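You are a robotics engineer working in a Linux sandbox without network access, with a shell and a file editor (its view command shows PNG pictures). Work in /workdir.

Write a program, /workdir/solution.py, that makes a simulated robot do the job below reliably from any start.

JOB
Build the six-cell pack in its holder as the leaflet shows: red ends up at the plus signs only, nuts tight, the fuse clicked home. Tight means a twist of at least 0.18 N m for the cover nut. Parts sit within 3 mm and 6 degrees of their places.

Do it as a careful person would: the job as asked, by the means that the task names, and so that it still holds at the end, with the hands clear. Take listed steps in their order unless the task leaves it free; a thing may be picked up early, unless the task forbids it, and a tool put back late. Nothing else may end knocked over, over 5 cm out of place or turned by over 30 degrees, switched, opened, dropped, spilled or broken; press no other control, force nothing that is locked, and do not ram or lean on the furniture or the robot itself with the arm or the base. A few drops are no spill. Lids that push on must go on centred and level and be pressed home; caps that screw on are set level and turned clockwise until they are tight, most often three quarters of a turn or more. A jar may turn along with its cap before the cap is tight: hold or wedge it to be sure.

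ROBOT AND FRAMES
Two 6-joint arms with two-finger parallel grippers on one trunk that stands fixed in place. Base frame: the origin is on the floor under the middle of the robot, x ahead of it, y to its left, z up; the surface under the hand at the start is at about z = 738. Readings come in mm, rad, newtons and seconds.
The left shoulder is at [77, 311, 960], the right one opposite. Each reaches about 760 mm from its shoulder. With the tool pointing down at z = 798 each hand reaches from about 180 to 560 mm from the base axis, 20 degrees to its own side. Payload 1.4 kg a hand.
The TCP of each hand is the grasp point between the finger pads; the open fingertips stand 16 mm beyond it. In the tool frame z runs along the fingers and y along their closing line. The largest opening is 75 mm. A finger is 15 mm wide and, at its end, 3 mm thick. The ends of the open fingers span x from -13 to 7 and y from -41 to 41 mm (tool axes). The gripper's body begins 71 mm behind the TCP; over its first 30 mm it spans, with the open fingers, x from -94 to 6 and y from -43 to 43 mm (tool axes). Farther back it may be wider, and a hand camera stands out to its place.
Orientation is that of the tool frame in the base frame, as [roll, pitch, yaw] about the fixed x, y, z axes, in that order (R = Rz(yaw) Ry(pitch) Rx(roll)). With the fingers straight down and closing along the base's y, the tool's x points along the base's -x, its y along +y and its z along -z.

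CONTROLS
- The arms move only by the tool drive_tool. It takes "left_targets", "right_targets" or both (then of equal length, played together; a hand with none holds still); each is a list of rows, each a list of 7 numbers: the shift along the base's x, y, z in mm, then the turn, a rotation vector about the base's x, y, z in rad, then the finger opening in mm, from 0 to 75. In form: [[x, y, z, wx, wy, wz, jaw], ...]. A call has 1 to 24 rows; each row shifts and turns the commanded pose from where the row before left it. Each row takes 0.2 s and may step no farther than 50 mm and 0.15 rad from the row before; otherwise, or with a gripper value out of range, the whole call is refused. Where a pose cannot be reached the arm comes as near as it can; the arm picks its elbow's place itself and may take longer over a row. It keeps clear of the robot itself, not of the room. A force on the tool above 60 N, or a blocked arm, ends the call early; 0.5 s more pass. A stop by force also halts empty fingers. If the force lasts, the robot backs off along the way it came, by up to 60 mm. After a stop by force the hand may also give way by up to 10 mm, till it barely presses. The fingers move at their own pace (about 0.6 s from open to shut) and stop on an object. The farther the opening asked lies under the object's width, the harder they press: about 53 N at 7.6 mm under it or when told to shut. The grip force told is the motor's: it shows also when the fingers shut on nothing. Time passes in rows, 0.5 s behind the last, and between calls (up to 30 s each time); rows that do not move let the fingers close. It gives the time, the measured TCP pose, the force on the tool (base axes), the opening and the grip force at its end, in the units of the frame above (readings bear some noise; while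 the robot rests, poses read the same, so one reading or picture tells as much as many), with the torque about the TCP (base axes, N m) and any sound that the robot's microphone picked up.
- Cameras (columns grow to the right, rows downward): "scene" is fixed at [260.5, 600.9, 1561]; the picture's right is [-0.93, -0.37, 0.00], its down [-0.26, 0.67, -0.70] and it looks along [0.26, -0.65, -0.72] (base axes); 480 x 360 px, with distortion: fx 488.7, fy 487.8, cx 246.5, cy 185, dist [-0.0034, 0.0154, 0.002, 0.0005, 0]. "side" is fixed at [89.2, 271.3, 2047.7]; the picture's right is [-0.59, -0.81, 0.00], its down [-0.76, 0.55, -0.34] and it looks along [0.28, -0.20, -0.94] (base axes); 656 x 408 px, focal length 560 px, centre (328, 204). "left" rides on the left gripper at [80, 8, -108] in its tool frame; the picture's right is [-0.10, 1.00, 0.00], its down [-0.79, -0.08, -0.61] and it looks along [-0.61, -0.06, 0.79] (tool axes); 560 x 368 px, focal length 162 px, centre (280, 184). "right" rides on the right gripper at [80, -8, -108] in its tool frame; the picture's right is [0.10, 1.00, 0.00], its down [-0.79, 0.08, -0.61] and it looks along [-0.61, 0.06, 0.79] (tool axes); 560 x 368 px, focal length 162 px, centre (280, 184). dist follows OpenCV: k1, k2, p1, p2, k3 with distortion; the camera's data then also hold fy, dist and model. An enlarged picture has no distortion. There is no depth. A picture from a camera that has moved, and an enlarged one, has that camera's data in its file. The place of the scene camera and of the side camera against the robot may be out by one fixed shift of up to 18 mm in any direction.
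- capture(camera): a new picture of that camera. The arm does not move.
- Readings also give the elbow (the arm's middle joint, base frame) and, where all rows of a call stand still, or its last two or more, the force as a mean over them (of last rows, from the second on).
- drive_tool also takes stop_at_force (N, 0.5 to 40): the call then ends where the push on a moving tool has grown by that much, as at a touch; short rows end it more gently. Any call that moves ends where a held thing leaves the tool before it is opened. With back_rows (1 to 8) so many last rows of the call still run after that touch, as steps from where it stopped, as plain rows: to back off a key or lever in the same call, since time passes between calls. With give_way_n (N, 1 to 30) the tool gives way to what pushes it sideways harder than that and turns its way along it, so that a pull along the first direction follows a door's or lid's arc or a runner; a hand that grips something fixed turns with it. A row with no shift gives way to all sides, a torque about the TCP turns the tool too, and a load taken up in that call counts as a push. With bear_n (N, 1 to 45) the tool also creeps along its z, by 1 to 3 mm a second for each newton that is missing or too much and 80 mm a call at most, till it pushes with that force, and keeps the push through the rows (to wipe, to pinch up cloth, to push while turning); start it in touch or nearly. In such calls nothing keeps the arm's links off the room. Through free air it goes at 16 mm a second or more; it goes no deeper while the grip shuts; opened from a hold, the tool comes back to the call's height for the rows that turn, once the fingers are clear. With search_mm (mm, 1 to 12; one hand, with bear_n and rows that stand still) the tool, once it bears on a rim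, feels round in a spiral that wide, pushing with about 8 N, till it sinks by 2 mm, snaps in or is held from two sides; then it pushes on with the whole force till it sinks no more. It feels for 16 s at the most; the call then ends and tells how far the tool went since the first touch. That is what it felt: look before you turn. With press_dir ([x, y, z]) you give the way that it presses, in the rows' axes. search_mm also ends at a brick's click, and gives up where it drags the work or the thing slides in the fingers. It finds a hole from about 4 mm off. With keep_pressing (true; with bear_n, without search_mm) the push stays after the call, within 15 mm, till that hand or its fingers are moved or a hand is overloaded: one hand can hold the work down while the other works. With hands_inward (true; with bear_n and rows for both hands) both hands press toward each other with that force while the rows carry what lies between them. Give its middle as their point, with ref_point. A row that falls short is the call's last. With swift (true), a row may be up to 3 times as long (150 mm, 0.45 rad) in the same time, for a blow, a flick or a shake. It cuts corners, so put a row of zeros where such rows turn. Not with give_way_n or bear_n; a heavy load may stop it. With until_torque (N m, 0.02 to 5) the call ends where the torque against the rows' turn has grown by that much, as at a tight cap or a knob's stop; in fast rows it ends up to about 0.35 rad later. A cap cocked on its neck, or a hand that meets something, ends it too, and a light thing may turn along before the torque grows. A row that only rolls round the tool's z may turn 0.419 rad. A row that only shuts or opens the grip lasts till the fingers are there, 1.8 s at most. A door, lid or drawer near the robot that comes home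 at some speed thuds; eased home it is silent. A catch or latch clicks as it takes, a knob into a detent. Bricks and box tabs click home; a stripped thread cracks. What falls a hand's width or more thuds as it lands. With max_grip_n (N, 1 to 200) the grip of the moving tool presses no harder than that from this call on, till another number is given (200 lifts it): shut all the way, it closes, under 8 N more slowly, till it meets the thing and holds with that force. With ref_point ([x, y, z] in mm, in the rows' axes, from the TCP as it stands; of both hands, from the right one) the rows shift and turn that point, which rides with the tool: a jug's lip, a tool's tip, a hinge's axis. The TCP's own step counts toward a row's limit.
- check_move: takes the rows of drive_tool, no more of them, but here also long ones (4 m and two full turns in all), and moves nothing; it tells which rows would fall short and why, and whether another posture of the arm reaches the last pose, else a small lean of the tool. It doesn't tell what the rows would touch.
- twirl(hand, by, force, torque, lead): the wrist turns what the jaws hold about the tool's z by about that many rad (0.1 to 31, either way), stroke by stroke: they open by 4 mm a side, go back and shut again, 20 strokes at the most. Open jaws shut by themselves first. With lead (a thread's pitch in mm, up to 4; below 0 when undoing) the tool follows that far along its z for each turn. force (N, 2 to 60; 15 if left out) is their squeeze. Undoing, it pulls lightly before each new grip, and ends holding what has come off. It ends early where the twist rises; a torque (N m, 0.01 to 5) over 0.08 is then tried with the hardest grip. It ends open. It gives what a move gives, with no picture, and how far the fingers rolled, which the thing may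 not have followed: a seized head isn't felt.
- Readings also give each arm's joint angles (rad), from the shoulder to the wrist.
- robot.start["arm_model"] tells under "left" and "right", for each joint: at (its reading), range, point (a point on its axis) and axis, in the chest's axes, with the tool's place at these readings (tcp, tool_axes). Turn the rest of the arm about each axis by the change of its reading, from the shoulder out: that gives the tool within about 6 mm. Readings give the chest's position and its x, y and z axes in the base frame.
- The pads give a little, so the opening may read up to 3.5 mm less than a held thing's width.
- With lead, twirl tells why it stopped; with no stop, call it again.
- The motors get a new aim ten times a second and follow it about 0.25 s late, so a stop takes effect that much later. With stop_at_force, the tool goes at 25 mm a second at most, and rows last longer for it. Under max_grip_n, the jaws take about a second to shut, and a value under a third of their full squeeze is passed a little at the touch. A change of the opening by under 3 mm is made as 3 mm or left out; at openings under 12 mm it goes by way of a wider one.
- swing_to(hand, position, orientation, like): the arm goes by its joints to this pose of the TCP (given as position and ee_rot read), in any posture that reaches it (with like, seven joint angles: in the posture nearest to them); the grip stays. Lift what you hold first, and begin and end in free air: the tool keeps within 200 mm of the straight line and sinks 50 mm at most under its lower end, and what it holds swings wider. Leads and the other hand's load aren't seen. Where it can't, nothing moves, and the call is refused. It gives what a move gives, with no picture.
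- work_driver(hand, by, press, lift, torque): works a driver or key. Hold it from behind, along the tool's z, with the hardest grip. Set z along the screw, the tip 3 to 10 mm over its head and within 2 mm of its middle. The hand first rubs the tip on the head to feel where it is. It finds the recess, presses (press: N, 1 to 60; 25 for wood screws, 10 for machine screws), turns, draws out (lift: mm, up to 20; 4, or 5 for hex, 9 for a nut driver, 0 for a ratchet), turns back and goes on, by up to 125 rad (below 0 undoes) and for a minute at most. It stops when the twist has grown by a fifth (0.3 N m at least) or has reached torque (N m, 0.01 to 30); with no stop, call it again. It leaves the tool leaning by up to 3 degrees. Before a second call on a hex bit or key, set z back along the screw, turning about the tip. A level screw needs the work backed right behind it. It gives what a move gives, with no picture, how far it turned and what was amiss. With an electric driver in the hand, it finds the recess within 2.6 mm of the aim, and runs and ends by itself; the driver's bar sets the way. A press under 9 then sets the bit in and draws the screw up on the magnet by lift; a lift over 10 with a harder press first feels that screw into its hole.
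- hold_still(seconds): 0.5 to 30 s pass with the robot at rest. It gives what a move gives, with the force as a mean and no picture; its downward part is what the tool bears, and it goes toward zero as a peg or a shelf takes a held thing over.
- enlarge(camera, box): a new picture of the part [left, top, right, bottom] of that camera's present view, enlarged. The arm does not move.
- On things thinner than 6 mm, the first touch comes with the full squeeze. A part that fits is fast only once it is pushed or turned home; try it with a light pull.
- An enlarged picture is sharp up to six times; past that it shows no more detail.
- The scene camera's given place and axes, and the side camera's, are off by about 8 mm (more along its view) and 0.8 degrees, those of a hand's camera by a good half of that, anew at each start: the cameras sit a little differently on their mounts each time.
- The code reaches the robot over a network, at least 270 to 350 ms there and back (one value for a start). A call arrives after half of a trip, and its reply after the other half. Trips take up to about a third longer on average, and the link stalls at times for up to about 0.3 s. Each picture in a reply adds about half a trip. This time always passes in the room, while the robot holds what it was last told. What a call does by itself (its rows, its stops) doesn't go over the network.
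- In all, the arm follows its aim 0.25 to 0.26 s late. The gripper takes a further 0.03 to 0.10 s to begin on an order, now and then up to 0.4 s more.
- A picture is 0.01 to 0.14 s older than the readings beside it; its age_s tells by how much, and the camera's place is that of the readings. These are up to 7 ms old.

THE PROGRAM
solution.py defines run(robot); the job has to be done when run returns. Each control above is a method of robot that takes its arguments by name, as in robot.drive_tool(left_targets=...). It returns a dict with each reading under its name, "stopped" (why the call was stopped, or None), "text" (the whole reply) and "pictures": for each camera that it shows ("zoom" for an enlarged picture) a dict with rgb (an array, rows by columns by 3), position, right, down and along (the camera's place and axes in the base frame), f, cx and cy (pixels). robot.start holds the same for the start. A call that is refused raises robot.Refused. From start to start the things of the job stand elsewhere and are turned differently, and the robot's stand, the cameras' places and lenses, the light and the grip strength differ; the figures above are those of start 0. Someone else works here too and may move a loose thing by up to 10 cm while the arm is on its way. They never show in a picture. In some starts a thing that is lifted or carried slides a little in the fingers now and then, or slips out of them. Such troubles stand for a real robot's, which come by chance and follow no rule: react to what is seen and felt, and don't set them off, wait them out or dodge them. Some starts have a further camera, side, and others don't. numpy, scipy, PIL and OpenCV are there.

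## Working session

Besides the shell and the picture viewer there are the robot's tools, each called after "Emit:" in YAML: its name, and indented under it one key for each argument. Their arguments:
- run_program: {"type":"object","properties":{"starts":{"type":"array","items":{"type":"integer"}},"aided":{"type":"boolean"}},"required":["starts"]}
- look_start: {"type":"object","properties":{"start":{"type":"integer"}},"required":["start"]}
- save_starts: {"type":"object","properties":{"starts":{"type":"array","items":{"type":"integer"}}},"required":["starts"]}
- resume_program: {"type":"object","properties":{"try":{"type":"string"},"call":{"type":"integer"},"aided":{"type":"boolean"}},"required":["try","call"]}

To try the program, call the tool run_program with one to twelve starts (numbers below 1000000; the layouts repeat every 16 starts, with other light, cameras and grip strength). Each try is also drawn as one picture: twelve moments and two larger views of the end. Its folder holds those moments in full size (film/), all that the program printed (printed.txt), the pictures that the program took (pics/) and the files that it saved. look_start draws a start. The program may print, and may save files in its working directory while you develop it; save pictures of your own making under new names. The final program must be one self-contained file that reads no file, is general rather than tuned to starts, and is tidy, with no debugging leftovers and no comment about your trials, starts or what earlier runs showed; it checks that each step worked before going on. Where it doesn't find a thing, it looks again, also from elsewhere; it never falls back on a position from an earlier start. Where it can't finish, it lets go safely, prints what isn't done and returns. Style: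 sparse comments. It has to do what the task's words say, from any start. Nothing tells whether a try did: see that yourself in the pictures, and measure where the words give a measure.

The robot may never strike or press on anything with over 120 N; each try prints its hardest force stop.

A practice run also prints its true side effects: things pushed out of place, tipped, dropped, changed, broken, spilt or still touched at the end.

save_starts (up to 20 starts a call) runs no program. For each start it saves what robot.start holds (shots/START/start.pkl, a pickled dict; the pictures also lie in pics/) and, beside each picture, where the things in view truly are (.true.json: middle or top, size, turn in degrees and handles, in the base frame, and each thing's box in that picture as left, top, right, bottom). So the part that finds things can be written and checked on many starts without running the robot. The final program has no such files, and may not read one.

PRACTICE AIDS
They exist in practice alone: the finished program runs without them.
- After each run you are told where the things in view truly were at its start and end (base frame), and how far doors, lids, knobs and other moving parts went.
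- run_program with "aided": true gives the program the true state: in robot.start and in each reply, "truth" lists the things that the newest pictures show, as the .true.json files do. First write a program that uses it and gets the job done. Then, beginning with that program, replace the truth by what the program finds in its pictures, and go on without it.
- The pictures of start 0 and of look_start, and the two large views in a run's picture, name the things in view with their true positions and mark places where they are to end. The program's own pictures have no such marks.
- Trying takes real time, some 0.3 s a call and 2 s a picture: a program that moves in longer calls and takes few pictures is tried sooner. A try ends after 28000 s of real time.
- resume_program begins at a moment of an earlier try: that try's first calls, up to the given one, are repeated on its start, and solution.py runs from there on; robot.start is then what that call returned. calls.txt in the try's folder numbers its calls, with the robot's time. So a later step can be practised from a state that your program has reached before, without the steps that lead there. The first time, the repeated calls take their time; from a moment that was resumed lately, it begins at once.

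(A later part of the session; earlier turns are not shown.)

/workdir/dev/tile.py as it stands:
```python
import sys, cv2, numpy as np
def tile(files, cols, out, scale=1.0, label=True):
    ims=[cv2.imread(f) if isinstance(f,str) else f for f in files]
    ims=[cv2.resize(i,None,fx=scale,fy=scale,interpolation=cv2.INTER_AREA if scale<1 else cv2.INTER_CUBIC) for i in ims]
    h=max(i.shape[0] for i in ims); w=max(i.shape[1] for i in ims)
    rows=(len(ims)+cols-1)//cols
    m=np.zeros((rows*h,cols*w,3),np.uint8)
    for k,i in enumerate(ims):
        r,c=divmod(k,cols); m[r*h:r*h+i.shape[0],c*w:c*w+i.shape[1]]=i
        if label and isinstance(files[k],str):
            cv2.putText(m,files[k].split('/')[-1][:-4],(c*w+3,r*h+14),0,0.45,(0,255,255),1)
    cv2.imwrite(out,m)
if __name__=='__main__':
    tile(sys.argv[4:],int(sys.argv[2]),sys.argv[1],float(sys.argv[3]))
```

View /workdir/out/a.png

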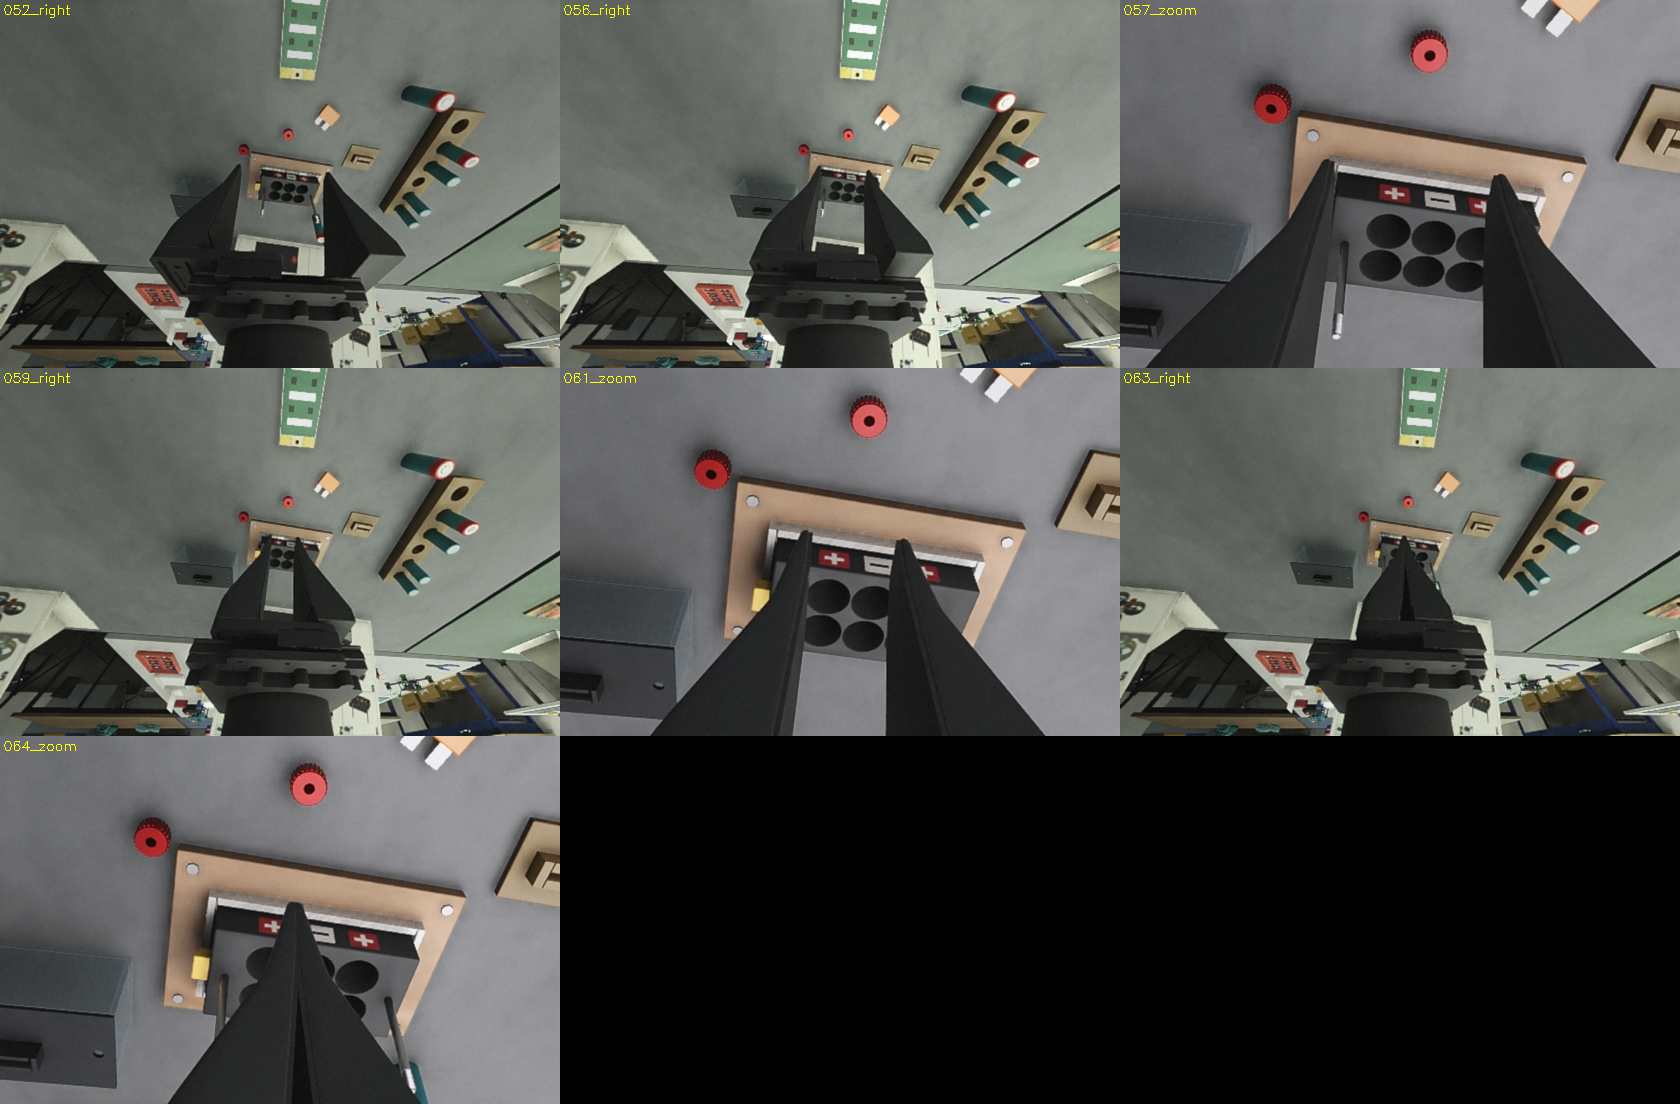

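```bash
cd /workdir; cat > dev/kin0.py <<'E'
import pickle, numpy as np
from scipy.spatial.transform import Rotation as Rot
np.set_printoptions(precision=3, suppress=True, linewidth=200)
for s in (0,1,2,5):
  d=pickle.load(open(f'shots/{s}/start.pkl','rb'))
  print(d['chest position'], d['chest axes'])
  for h in ('left','right'):
    m=d['arm_model'][h]
    at=np.array(m['at']);P=np.array(m['point']);A=np.array(m['axis'])
    # bring to zero config
    T=np.eye(4); T[:3,:3]=np.array(m['tool_axes']).T; T[:3,3]=m['tcp']
    M=np.eye(4); P0=[];A0=[]
    q0=np.array([0,0,0,np.pi/2,np.pi/2,np.pi/2,0])
    for i in range(7):
        p=M[:3,:3]@P[i]+M[:3,3]; a=M[:3,:3]@A[i]; P0.append(p);A0.append(a)
        E=np.eye(4); E[:3,:3]=Rot.from_rotvec(A[i]*(q0[i]-at[i])).as_matrix(); E[:3,3]=P[i]-E[:3,:3]@P[i]
        M=M@E
    print(s,h); print(np.hstack([P0,A0])); print((M@T)[:3])
E
python3 dev/kin0.py | head -60
```

```text
[-0.0, 0.0, 959.9] [[1.0, -0.0002, 0.0], [0.0002, 1.0, 0.0], [0.0, 0.0, 1.0]]
0 left
[[ 60.    300.    -40.9     0.      0.     -1.   ]
 [ 80.052 300.      0.     -0.      1.      0.   ]
 [ 80.052 300.      0.      0.      0.      0.   ]
 [ 79.99  299.974 264.025  -0.      1.     -0.   ]
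 [325.021 300.019 324.004  -0.      1.      0.   ]
 [364.475 300.075 249.999   1.      0.     -0.   ]
 [324.957 300.021 214.699   0.     -0.      1.   ]]
[[ -1.     -0.     -0.    280.932]
 [ -0.      1.      0.    300.075]
 [  0.      0.     -1.     83.66 ]]
0 right
[[  60.    -300.     -40.9      0.       0.       1.   ]
 [  79.991 -299.924    0.       0.       1.       0.   ]
 [  79.991 -299.924    0.       0.       0.       0.   ]
 [  80.037 -299.945  264.031    0.       1.      -0.   ]
 [ 325.004 -300.035  324.023    0.       1.      -0.   ]
 [ 364.475 -300.06   250.037   -1.       0.      -0.   ]
 [ 324.998 -300.067  214.723    0.      -0.      -1.   ]]
[[  -1.       0.       0.     281.014]
 [   0.       1.      -0.    -299.992]
 [  -0.      -0.      -1.      83.715]]
[-0.1, -0.0, 960.2] [[1.0, -0.0002, 0.0], [0.0002, 1.0, 0.0], [0.0, 0.0, 1.0]]
1 left
[[ 60.    300.    -40.9     0.      0.     -1.   ]
 [ 80.053 299.978  -0.      0.      1.      0.   ]
 [ 80.053 299.978  -0.      0.      0.      0.   ]
 [ 80.006 299.988 263.99    0.      1.      0.   ]
 [325.001 300.019 323.964   0.      1.      0.   ]
 [364.54  299.961 249.935   1.     -0.     -0.   ]
 [324.982 300.02  214.66    0.     -0.      1.   ]]
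[[ -1.     -0.     -0.    281.044]
 [ -0.      1.      0.    300.018]
 [  0.      0.     -1.     83.633]]
1 right
[[  60.    -300.     -40.9      0.       0.       1.   ]
 [  79.99  -299.915   -0.      -0.       1.       0.   ]
 [  79.99  -299.915   -0.       0.       0.       0.   ]
 [  79.982 -299.93   264.042   -0.       1.       0.   ]
 [ 324.995 -299.952  324.006   -0.       1.      -0.   ]
 [ 364.486 -299.966  249.941   -1.      -0.       0.   ]
 [ 325.024 -299.954  214.706   -0.       0.      -1.   ]]
[[  -1.      -0.      -0.     281.031]
 [  -0.       1.       0.    -300.023]
 [   0.       0.      -1.      83.737]]
[0.0, -0.1, 960.1] [[1.0, -0.0001, 0.0], [0.0001, 1.0, 0.0], [0.0, 0.0, 1.0]]
2 left
[[ 60.    300.    -40.9     0.      0.     -1.   ]
 [ 80.004 299.991   0.      0.      1.      0.   ]
 [ 80.004 299.991   0.      0.      0.      0.   ]
 [ 79.986 299.986 264.012   0.      1.     -0.   ]
 [325.047 299.948 323.957   0.      1.      0.   ]
 [364.525 300.027 249.957   1.     -0.     -0.   ]
 [324.989 299.985 214.656  -0.     -0.      1.   ]]
[[ -1.     -0.      0.    280.975]
 [  0.      1.      0.    300.035]
 [ -0.      0.     -1.     83.69 ]]
2 right
[[  60.    -300.     -40.9      0.       0.       1.   ]
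```

```bash
cd /workdir; cat > dev/kin.py <<'E'
import numpy as np
from scipy.spatial.transform import Rotation as Rot
np.set_printoptions(precision=3, suppress=True, linewidth=200)
SIDE={'left':1.0,'right':-1.0}
LO=np.array([-2.58,-1.535,0.035,-1.535,0.035,-2.059]); HI=np.array([3.01,2.059,3.054,1.535,3.106,2.059])
def rot(v): return Rot.from_rotvec(v).as_matrix()
def pose(R=np.eye(3),p=(0,0,0)):
    T=np.eye(4);T[:3,:3]=R;T[:3,3]=p;return T
def fk(h,q):
    s=SIDE[h]
    T=pose(rot([0,0,-s*q[0]]),[60,300*s,960])@pose(rot([0,q[1],0]),[20,0,0])@pose(rot([0,q[2]-np.pi/2,0]),[0,0,264])
    T=T@pose(rot([0,q[3]-np.pi/2,0]),[245,0,60])@pose(rot([s*(q[4]-np.pi/2),0,0]),[0,0,-74])@pose(rot([0,0,s*q[5]]))
    return T@pose(np.diag([-1.,1,-1]),[-44,0,-166.3])
def ik(h,T):
    s=SIDE[h]; x,z=T[:3,0],T[:3,2]
    w=T[:3,3]-166.3*z-44*x-[60,300*s,960]
    az=np.arctan2(w[1],w[0]); A=rot([0,0,-az]); w=A@w; z=A@z; x=A@x
    pitch=np.arctan2(-z[0],-z[2]); lat=np.arcsin(z[1])
    r=w[0]+74*np.sin(pitch)-20; hh=w[2]+74*np.cos(pitch)
    L=np.hypot(r,hh); fore=np.hypot(245,60)
    if L>264+fore: return None
    a=np.arccos((264**2+L*L-fore**2)/(2*264*L)); b=np.arccos((264**2+fore**2-L*L)/(2*264*fore))
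    q1=np.arctan2(r,hh)-a; q2=np.pi-b+np.arctan2(60,245)
    x=(rot([0,pitch,0])@rot([lat,0,0])).T@x
    roll=np.arctan2(-x[1],-x[0])
    return np.array([-s*az,q1,q2,pitch-q1-q2+np.pi,np.pi/2+s*lat,s*roll])
def margin(h,T):
    q=ik(h,T)
    if q is None: return -1
    return min((q-LO).min(),(HI-q).min(),q[2]-0.55)
def tool(p,yaw,tilt):
    return pose(rot([0,0,np.radians(yaw)])@rot([0,-np.radians(tilt),0])@np.diag([-1.,1,-1]),p)
if __name__=='__main__':
    import pickle
    for s in range(3):
        d=pickle.load(open(f'shots/{s}/start.pkl','rb'))
        for h in SIDE:
            q=np.delete(d[h+'_joint angles'],2); T=fk(h,q); print(T[:3,3]-d[h+'_position'], Rot.from_matrix(T[:3,:3].T@Rot.from_euler('xyz',d[h+'_ee_rot']).as_matrix()).as_rotvec(), ik(h,T)-q)
    for p in [(590,0,850),(569,34,850),(530,-80,850),(506,21,850),(530,59,850),(569,34,900),(683,177,810),(660,14,800),(669,-171,760),(670,145,800)]:
        for h in SIDE:
            out=[]
            for yaw in range(-150,151,15):
                ok=[t for t in range(-60,81,5) if margin(h,tool(p,yaw,t))>0.03]
                out.append('%4d'%min(ok,key=abs) if ok else '   .')
            print(p,h[0],''.join(out))
    print(' '*17,''.join('%4d'%y for y in range(-150,151,15)))
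E
python3 dev/kin.py
```

```text
[ 0.409  0.019 -0.143] [ 0.001  0.    -0.001] [ 0. -0. -0.  0.  0.  0.]
[-0.421 -0.117 -0.238] [-0.    -0.002 -0.   ] [-0.  0. -0. -0.  0. -0.]
[-0.502  0.069  0.356] [ 0.    -0.001  0.002] [ 0.  0. -0.  0.  0.  0.]
[0.327 0.1   0.062] [-0.     0.001  0.001] [ 0.  0.  0.  0.  0. -0.]
[-0.223  0.13  -0.133] [ 0.    -0.001  0.002] [ 0. -0.  0. -0.  0.  0.]
[0.356 0.294 0.142] [ 0.     0.001 -0.002] [ 0.  0. -0.  0.  0. -0.]
(590, 0, 850) l  -50   .   .   .  65  45  40  35  35  35  40  45  60   .   .   . -50   .   .   .   .
(590, 0, 850) r    .   .   .   . -50   .   .   .  60  45  40  35  35  35  40  45  65   .   .   . -50
(569, 34, 850) l  -20   .   .   .  45  35  30  30  25  30  30  35  40   .   .   . -30   .   .   .   .
(569, 34, 850) r    .   .   .   .   .   .   .   .  70  45  40  35  35  35  40  45  55   .   .   .   .
(530, -80, 850) l    .   .   .  75  50  40  35  35  35  35  40  50   .   .   .   .   .   .   .   .   .
(530, -80, 850) r    .   .   .   .   0  -5   .  20  15  15  15  15  15  15  15  15  15  25   .   0 -25
(506, 21, 850) l    0 -10   .  25  20  20  15  15  15  15  15  20  20  30   .  -5 -10   .   .   .   .
(506, 21, 850) r    .   .   .   .   . -25   .   .  35  25  25  20  20  20  25  25  30  40   .   . -15
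(530, 59, 850) l  -10  -5   .  40  20  20  20  15  15  15  15  20  20  25   . -15   0   .   .   .   .
(530, 59, 850) r    .   .   .   .   .   .   .   .  70  45  35  35  30  30  35  35  45  70   .   .   .
(569, 34, 900) l  -30   .   .   .  55  40  35  30  30  30  35  40  50   .   .   . -35   .   .   .   .
(569, 34, 900) r    .   .   .   .   .   .   .   .  75  50  45  40  40  40  40  45  60   .   .   .   .
(683, 177, 810) l    .   .   .   .   .  80  55  45  40  40  40  45  50  65   .   .   .   .   .   .   .
(683, 177, 810) r    .   .   .   .   .   .   .   .   .   .   .   .   .   .   .   .   .   .   .   .   .
(660, 14, 800) l    .   .   .   .   .  70  55  50  45  50  50  60  80   .   .   .   .   .   .   .   .
(660, 14, 800) r    .   .   .   .   .   .   .   .   .  65  55  50  50  55  60  75   .   .   .   .   .
(669, -171, 760) l    .   .   .   .   .   .   .   .   .   .   .   .   .   .   .   .   .   .   .   .   .
(669, -171, 760) r    .   .   .   .   .   .   .  60  45  40  35  35  35  40  50  75   .   .   .   .   .
(670, 145, 800) l    .   .   .   .   .  70  50  40  40  40  40  40  50  70   .   .   .   .   .   .   .
(670, 145, 800) r    .   .   .   .   .   .   .   .   .   .   .   .   .   .   .   .   .   .   .   .   .
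                  -150-135-120-105 -90 -75 -60 -45 -30 -15   0  15  30  45  60  75  90 105 120 135 150
```

```bash
cd /workdir
cat > dev/arm0.py <<'E'
import numpy as np, pickle, cv2
from kin import *
class Rig:
    def __init__(s, robot):
        s.robot=robot; s.r=robot.start; s.jaw={h:75. for h in SIDE}; s.n=0; s.log=open('log.txt','w'); s.shots=[]
    def say(s,*a): print(*a,file=s.log,flush=True)
    def T(s,h): return pose(Rot.from_euler('xyz',s.r[h+'_ee_rot']).as_matrix(),s.r[h+'_position'])
    def q(s,h): return np.delete(s.r[h+'_joint angles'],2)
    def play(s,h,poses,**kw):
        rows=[np.r_[b[:3,3]-a[:3,3],Rot.from_matrix(b[:3,:3]@a[:3,:3].T).as_rotvec(),s.jaw[h]].tolist() for a,b in zip(poses,poses[1:])]
        for i in range(0,len(rows),24):
            s.r=s.robot.drive_tool(**{h+'_targets':rows[i:i+24]},**kw)
            if s.r['stopped'] or 'reach' in s.r['text']: s.say('!!',s.r['stopped'],[l for l in s.r['text'].split('\n') if 'reach' in l])
            if s.r['stopped']: break
    def go(s,h,T,step=35,fix=0):
        A=s.T(h); qa,qb=ik(h,A),ik(h,T)
        assert margin(h,T)>0,(h,T,qb)
        n=1
        while True:
            P=[fk(h,qa+(qb-qa)*t) for t in np.linspace(0,1,n+1)]
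            if all(np.linalg.norm(b[:3,3]-a[:3,3])<step and Rot.from_matrix(b[:3,:3]@a[:3,:3].T).magnitude()<0.14 for a,b in zip(P,P[1:])): break
            n+=1
        s.play(h,P)
        for i in range(fix): s.play(h,[s.T(h),T])
    def grip(s,h,w,**kw):
        s.jaw[h]=w; s.r=s.robot.drive_tool(**{h+'_targets':[[0,0,0,0,0,0,w]]},**kw)
    def shot(s,cam,box=None,tag=''):
        p=(s.robot.enlarge(camera=cam,box=[int(round(b)) for b in box]) if box is not None else s.robot.capture(camera=cam))
        truth=p.get('truth'); p=dict(p['pictures']['zoom' if box is not None else cam])
        p.update(cam=cam,tag=tag,truth=truth,read={k:v for k,v in s.r.items() if k not in('pictures','text','arm_model')},box=box)
        pickle.dump(p,open(f's{s.n:03d}.pkl','wb')); cv2.imwrite(f's{s.n:03d}.png',p['rgb'][:,:,::-1]); s.n+=1
        return p
def project(p,X):
    d=np.atleast_2d(X)-p['position']; z=d@p['along']
    return np.c_[p['cx']+p['f']*(d@p['right'])/z,p['cy']+p['f']*(d@p['down'])/z]
def box_for(p,X,pad=4):
    uv=project(p,X); H,W=p['rgb'].shape[:2]
    a=np.maximum(uv.min(0)-pad,0); b=np.minimum(uv.max(0)+pad,[W,H]); return [*a,*b]
def cube(c,r):
    return np.array(c)+np.array([[i,j,k] for i in(-1,1) for j in(-1,1) for k in(-1,1)])*r
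E
cat > solution.py <<'E'
import sys; sys.path.insert(0,'/workdir/dev')
from arm0 import *
def run(robot):
    g=Rig(robot); tr={t['name']:t for t in robot.start['truth']}
    c=np.array(tr['cell case']['centre']); c[2]-=30
    for cam in ('scene','side'):
        p=robot.start['pictures'][cam]
        g.shot(cam,box_for(p,cube(c,[50,80,10])),'case')
        g.shot(cam,box_for(p,cube(np.array(g.r['right_position'])+[0,0,60],[100,60,80])),'hand')
    park={'left':tool((250,400,950),10,0),'right':tool((250,-400,950),-10,0)}
    for h in ('right','left'):
        for o in SIDE: g.go(o,park[o])
        s=SIDE[h]
        for (d,yaw,tilt) in [((-110,0,130),0,10),((-50,0,110),0,20),((-30,0,110),0,35),((-30,0,110),-30*s,35),((-30,0,110),-60*s,35),((-30,0,110),-90*s,45),((-30,0,110),-30*s,35),((-30,0,110),0,35),((-30,0,110),30*s,40),((-60,0,110),90*s,-10),((-50,0,110),0,20),((-110,0,130),0,10),((-200,0,80),0,0),((-200,150*s,80),-40*s,20),((-50,200*s,120),-80*s,20)]:
            T=tool(c+d,yaw,tilt)
            while margin(h,T)<0.05: T[:3,3]+=[-4,2*s,0]
            g.go(h,T); p=g.shot(h,None,'full'); g.shot(h,box_for(p,cube(c,[55,85,20]),6),'case')
        g.go(h,park[h])
E
```

```text
(no output)
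```

Emit:
run_program:
  starts: [0]
  aided: true

```text
start 0: the program ran to its end; ended at 116 s after 101 calls; force stops 0; side effects: none; picture: runs/004_start0/film.png
truly, at the start (base frame, mm): round cell middle [355.0, 91.0, 773.0], turned 73.0 degrees; round cell middle [462.0, 180.0, 779.0], turned 180.0 degrees; round cell middle [426.0, 180.0, 779.0], turned 180.0 degrees; round cell middle [534.0, 179.0, 779.0], turned 180.0 degrees; round cell middle [637.0, 9.0, 773.0], turned -22.0 degrees; round cell middle [570.0, 179.0, 779.0], turned 180.0 degrees; contact board middle [298.0, -80.0, 742.0], turned 0.0 degrees; pack cover middle [569.0, -236.0, 772.0], turned 86.0 degrees; cover nut middle [429.0, -84.0, 744.0], turned 43.0 degrees; cover nut middle [461.0, -161.0, 744.0], turned 156.0 degrees; plug-in fuse middle [398.0, -25.0, 743.0], turned -121.0 degrees; cell case middle [530.0, -80.0, 795.0], turned -97.0 degrees; fuse block middle [466.0, 58.0, 747.0], turned -97.0 degrees; cell block middle [480.0, 179.0, 751.0], turned 0.0 degrees
truly, at the end (base frame, mm): round cell middle [355.0, 91.0, 773.0], turned 73.0 degrees; round cell middle [462.0, 180.0, 779.0], turned 180.0 degrees; round cell middle [426.0, 180.0, 779.0], turned 180.0 degrees; round cell middle [534.0, 179.0, 779.0], turned 180.0 degrees; round cell middle [637.0, 9.0, 773.0], turned -22.0 degrees; round cell middle [570.0, 179.0, 779.0], turned 180.0 degrees; contact board middle [298.0, -80.0, 742.0], turned 0.0 degrees; pack cover middle [569.0, -236.0, 772.0], turned 86.0 degrees; cover nut middle [429.0, -84.0, 744.0], turned 43.0 degrees; cover nut middle [461.0, -161.0, 744.0], turned 156.0 degrees; plug-in fuse middle [398.0,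 -25.0, 743.0], turned -121.0 degrees; cell block middle [480.0, 179.0, 751.0], turned 0.0 degrees; fuse block middle [466.0, 58.0, 747.0], turned -97.0 degrees
```

```bash
cd /workdir; R=runs/004_start0; cat $R/log.txt; ls $R | wc -l; python3 dev/tile.py out/a.png 3 1.0 $R/s00[0-3].png $R/s005.png $R/s007.png $R/s009.png $R/s011.png $R/s015.png $R/s021.png $R/s023.png $R/s031.png
```

```text
!! None ["left hand out of reach, approached as far as the arm can: row 18 (row 18: the arm would meet the robot's body; short by 17.0 mm and 0.14 rad)"]
!! None ["left hand out of reach, approached as far as the arm can: row 1 (row 1: the arm would meet the robot's body; short by 13.0 mm and 0.14 rad)"]
135
```

View /workdir/out/a.png

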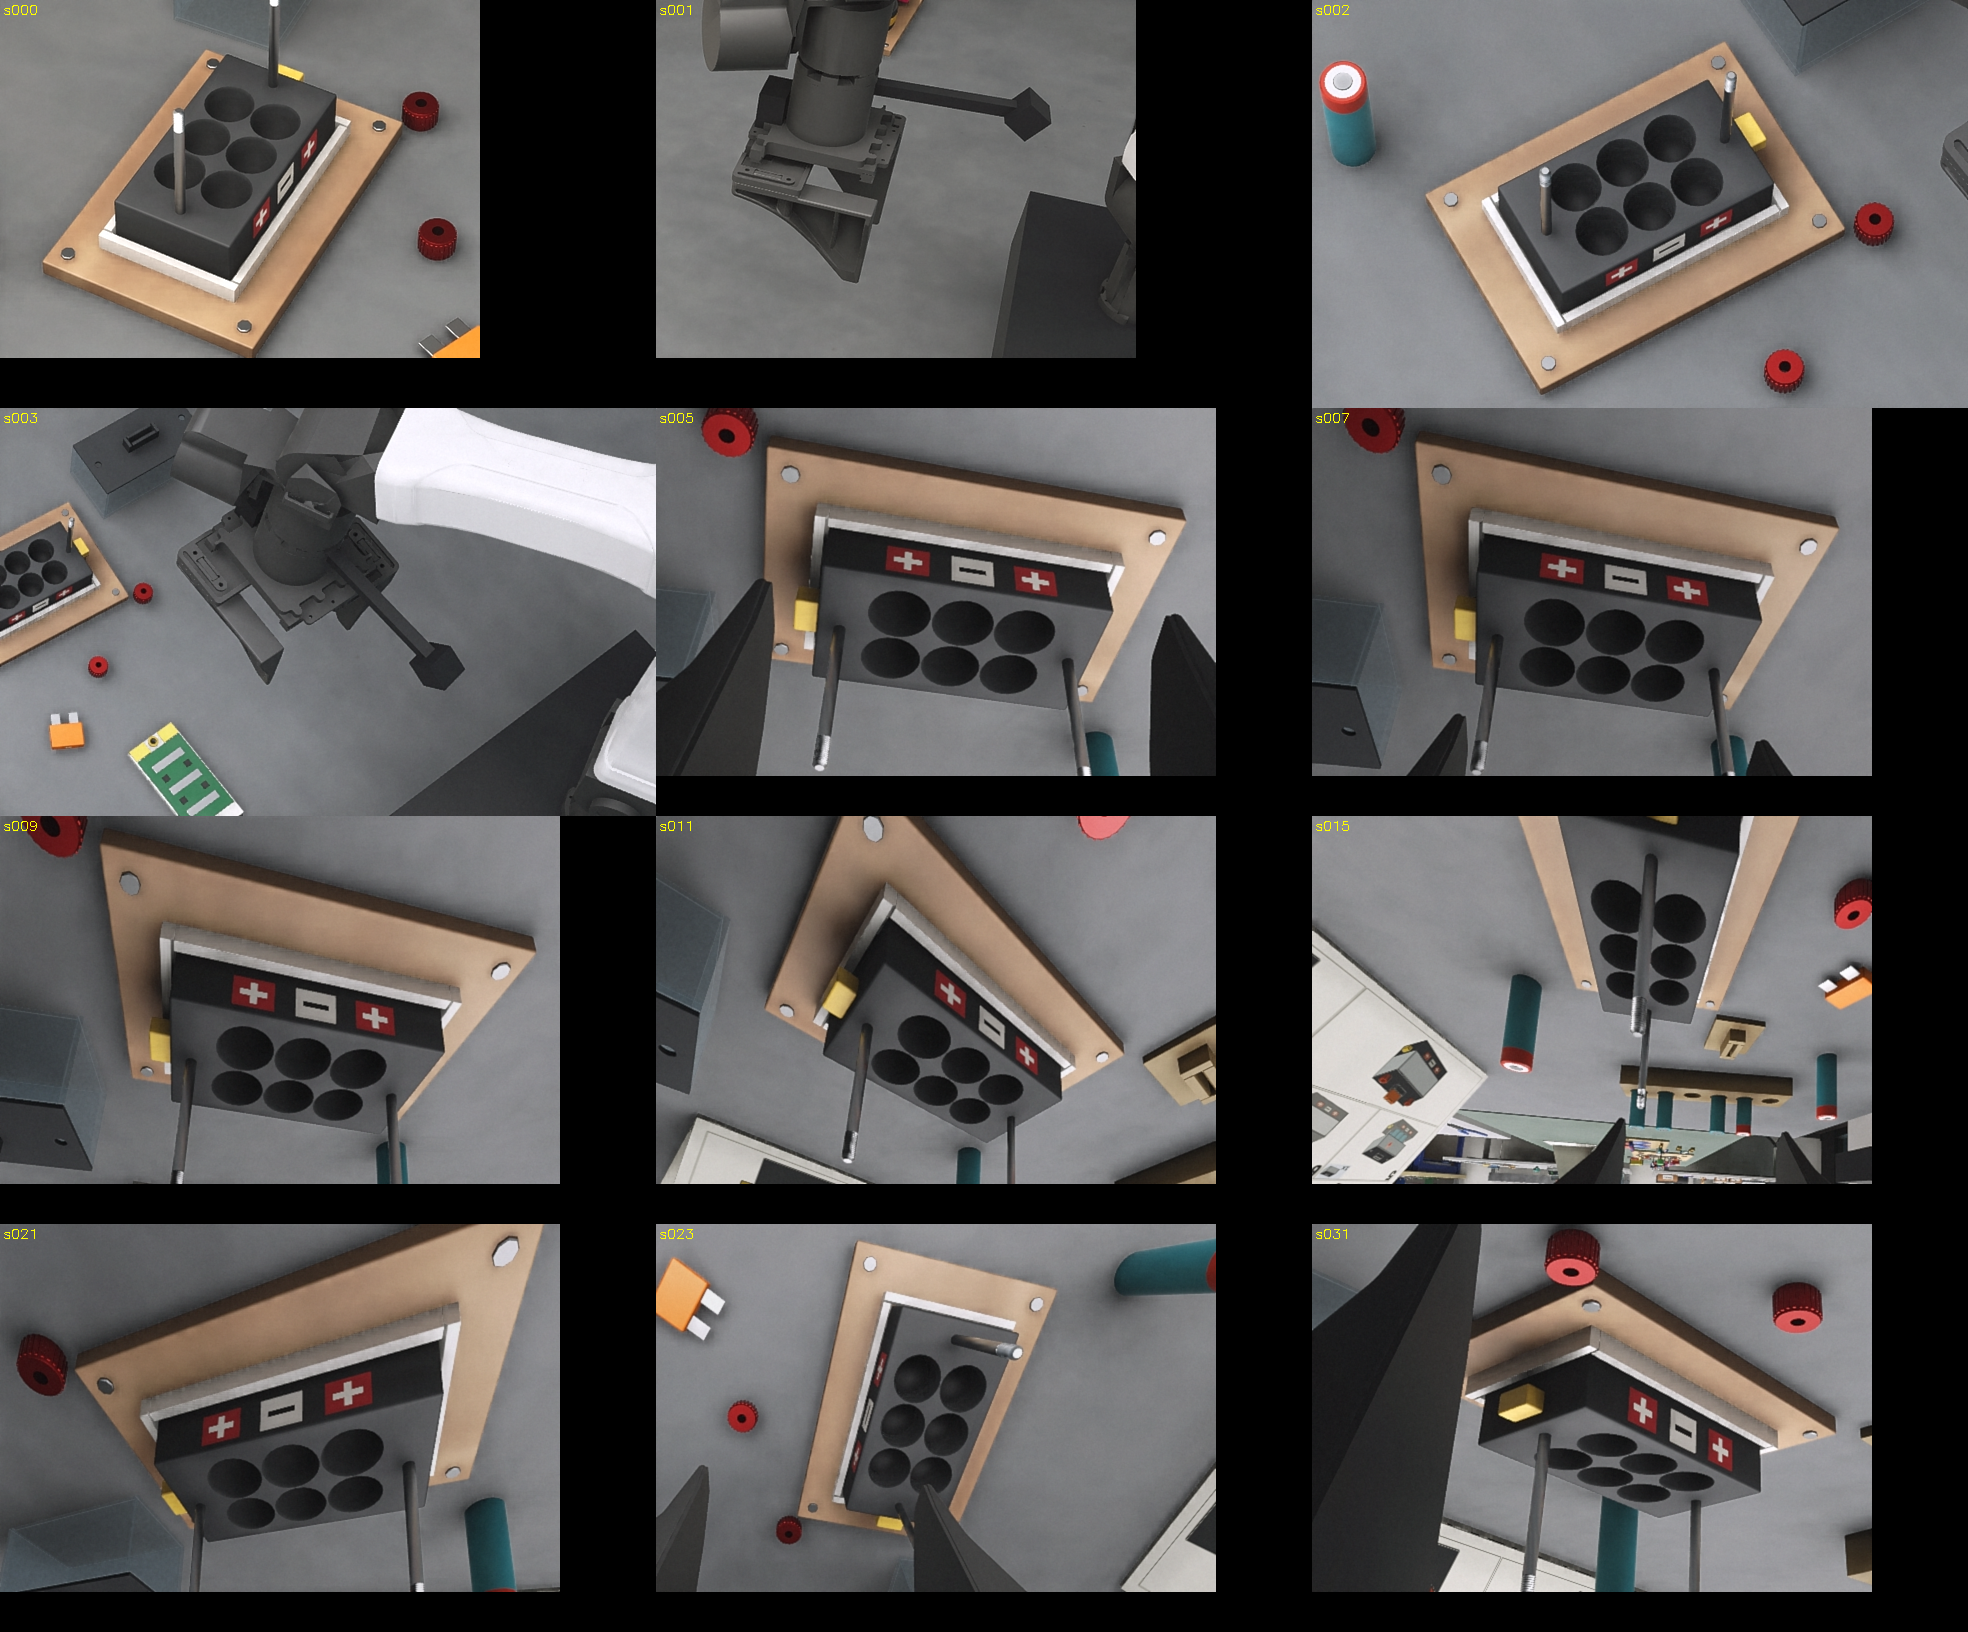

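```bash
cd /workdir; cat > dev/tri0.py <<'E'
import pickle, numpy as np, cv2
from kin import *
from scipy.optimize import least_squares
R='runs/004_start0/'
# hand-picked points (tile coordinates minus tile origin)
obs={
 2:dict(pFR=(532,228),pFL=(229,389),pBL=(114,195),pBR=(412,42),sFR=(507,220),sFL=(236,363),sBL=(139,199),sBR=(406,62),hFL=(290,231),hFM=(338,207),hFR=(384,182),hBL=(264,186),hBM=(310,163),hBR=(357,138),tL=(233,171),tR=(419,75),bL=(235,233),bR=(414,140),plusL=(309,272),plusR=(404,222),cFL=(252,291),cFR=(461,184),cBR=(396,80),cBL=(186,185)),
 5:dict(pFR=(112,40),pFL=(529,112),sFR=(134,66),sFL=(501,130),sBR=(126,241),sBL=(426,282),hFR=(243,205),hFM=(306,215),hFL=(368,224),hBR=(234,250),hBM=(294,258),hBL=(352,266),tR=(164,358),bR=(183,221),bL=(412,254),plusR=(251,153),plusL=(379,173),cFR=(166,156),cFL=(457,202),cBL=(410,301),cBR=(156,267)),
 23:dict(pFL=(202,18),pBL=(400,67),pFR=(143,291),sFL=(214,40),sBL=(380,80),sFR=(156,283),hFL=(261,155),hBL=(307,164),hFM=(246,201),hBM=(290,211),hFR=(233,244),tL=(361,129),bL=(298,115)),
 11:dict(pFL=(467,236),pBR=(110,194),sFR=(217,13),sFL=(446,241),sBR=(130,195),hFR=(268,221),hFM=(309,249),hFL=(345,273),hBR=(239,251),hBM=(279,274),hBL=(314,295),tR=(192,344),bR=(211,212),plusR=(294,175),plusL=(371,239),cFR=(223,147),cFL=(406,282),cBL=(332,326),cBR=(168,237)),
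}
P={k:pickle.load(open(R+f's{k:03d}.pkl','rb')) for k in obs}
names=sorted({n for o in obs.values() for n in o})
def guess(n):
    x={'L':-1,'R':1,'M':0}[n[-1]]; y={'F':-1,'B':1}.get(n[-2],0) if n[0] not in 'tb' and not n.startswith('plus') else 0
    return {'p':(75*x,50*y,0),'s':(68*x,43*y,0),'h':(24*x,12*y,28),'t':(46*x,0,95),'b':(46*x,0,28),'c':(55*x,29*y,28)}[n[0]] if not n.startswith('plus') else (24*x,-29,18)
X0=np.array([guess(n) for n in names],float)
Tc=pose(rot([0,0,np.radians(-97)]),[530.6,-75.5,747])
def cam(p): return pose(np.c_[p['right'],p['down'],p['along']],p['position'])
C0=[np.linalg.inv(cam(P[k]))@Tc for k in obs]
def res(v):
    X=v[:X0.size].reshape(-1,3); r=[]
    for i,k in enumerate(obs):
        d=v[X0.size+6*i:][:6]; T=C0[i]@pose(rot(d[:3]),d[3:]); p=P[k]
        for n,uv in obs[k].items():
            c=T[:3,:3]@X[names.index(n)]+T[:3,3]; r+=[p['cx']+p['f']*c[0]/c[2]-uv[0],p['cy']+p['f']*c[1]/c[2]-uv[1]]
    g=lambda n:X[names.index(n)]
    r+=list(0.003*(X-X0).ravel())+[g(n)[2] for n in ('pFR','pFL','pBL','pBR')]+list((g('pFR')+g('pFL')+g('pBR')+g('pBL'))[:2])+[g('pFR')[1]-g('pFL')[1]+g('pBR')[1]-g('pBL')[1], g('tL')[2]+g('tR')[2]-190]
    return np.array(r)
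s=least_squares(res,np.r_[X0.ravel(),np.zeros(6*len(obs))],loss='soft_l1')
print(np.sqrt(np.mean(s.fun**2)))
for n,x in zip(names,s.x[:X0.size].reshape(-1,3)): print(n,x.round(1),end='; ')
for i,k in enumerate(obs):
    d=s.x[X0.size+6*i:][:6]; print(k,np.degrees(d[:3]),d[3:])
E
PYTHONPATH=dev python3 dev/tri0.py
```

```text
Traceback (most recent call last):
  File "/workdir/dev/tri0.py", line 1, in <module>
    import pickle, numpy as np, cv2
ModuleNotFoundError: No module named 'cv2'
```

```bash
cd /workdir; echo $PYTHONPATH; python3 dev/tri0.py
```

```text
0.43763848116070964
bL [-46.1  -0.6  31.8]; bR [46.5 -0.7 31.4]; cBL [-54.7  29.7  30.7]; cBR [55.  29.6 29.3]; cFL [-54.1 -29.7  30.9]; cFR [ 55.3 -28.   28. ]; hBL [-24.4  12.6  30.8]; hBM [ 0.2 12.9 30. ]; hBR [24.8 13.3 29.7]; hFL [-24.5 -12.   30.6]; hFM [  0.2 -12.   30.3]; hFR [ 24.8 -11.7  29.7]; pBL [-79.5  54.3  -0.1]; pBR [79.4 54.2  0.1]; pFL [-79.6 -54.3   0.1]; pFR [ 79.7 -54.2  -0.1]; plusL [-24.6 -30.   20.8]; plusR [ 24.9 -29.8  19.9]; sBL [-71.1  45.7   2.5]; sBR [71.4 46.2  1.3]; sFL [-71.2 -46.    3. ]; sFR [ 71.1 -46.5   2.2]; tL [-45.9   1.6  95.1]; tR [46.4  1.6 94.9]; 2 [0.825 0.014 0.609] [ 1.925 -1.31  12.168]
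5 [ 1.005 -0.847  1.481] [-6.846  2.139  4.207]
23 [ 1.433 -0.776  1.24 ] [-1.374  6.278  2.129]
11 [ 0.906 -1.452  0.754] [-3.692  0.913  3.616]
```

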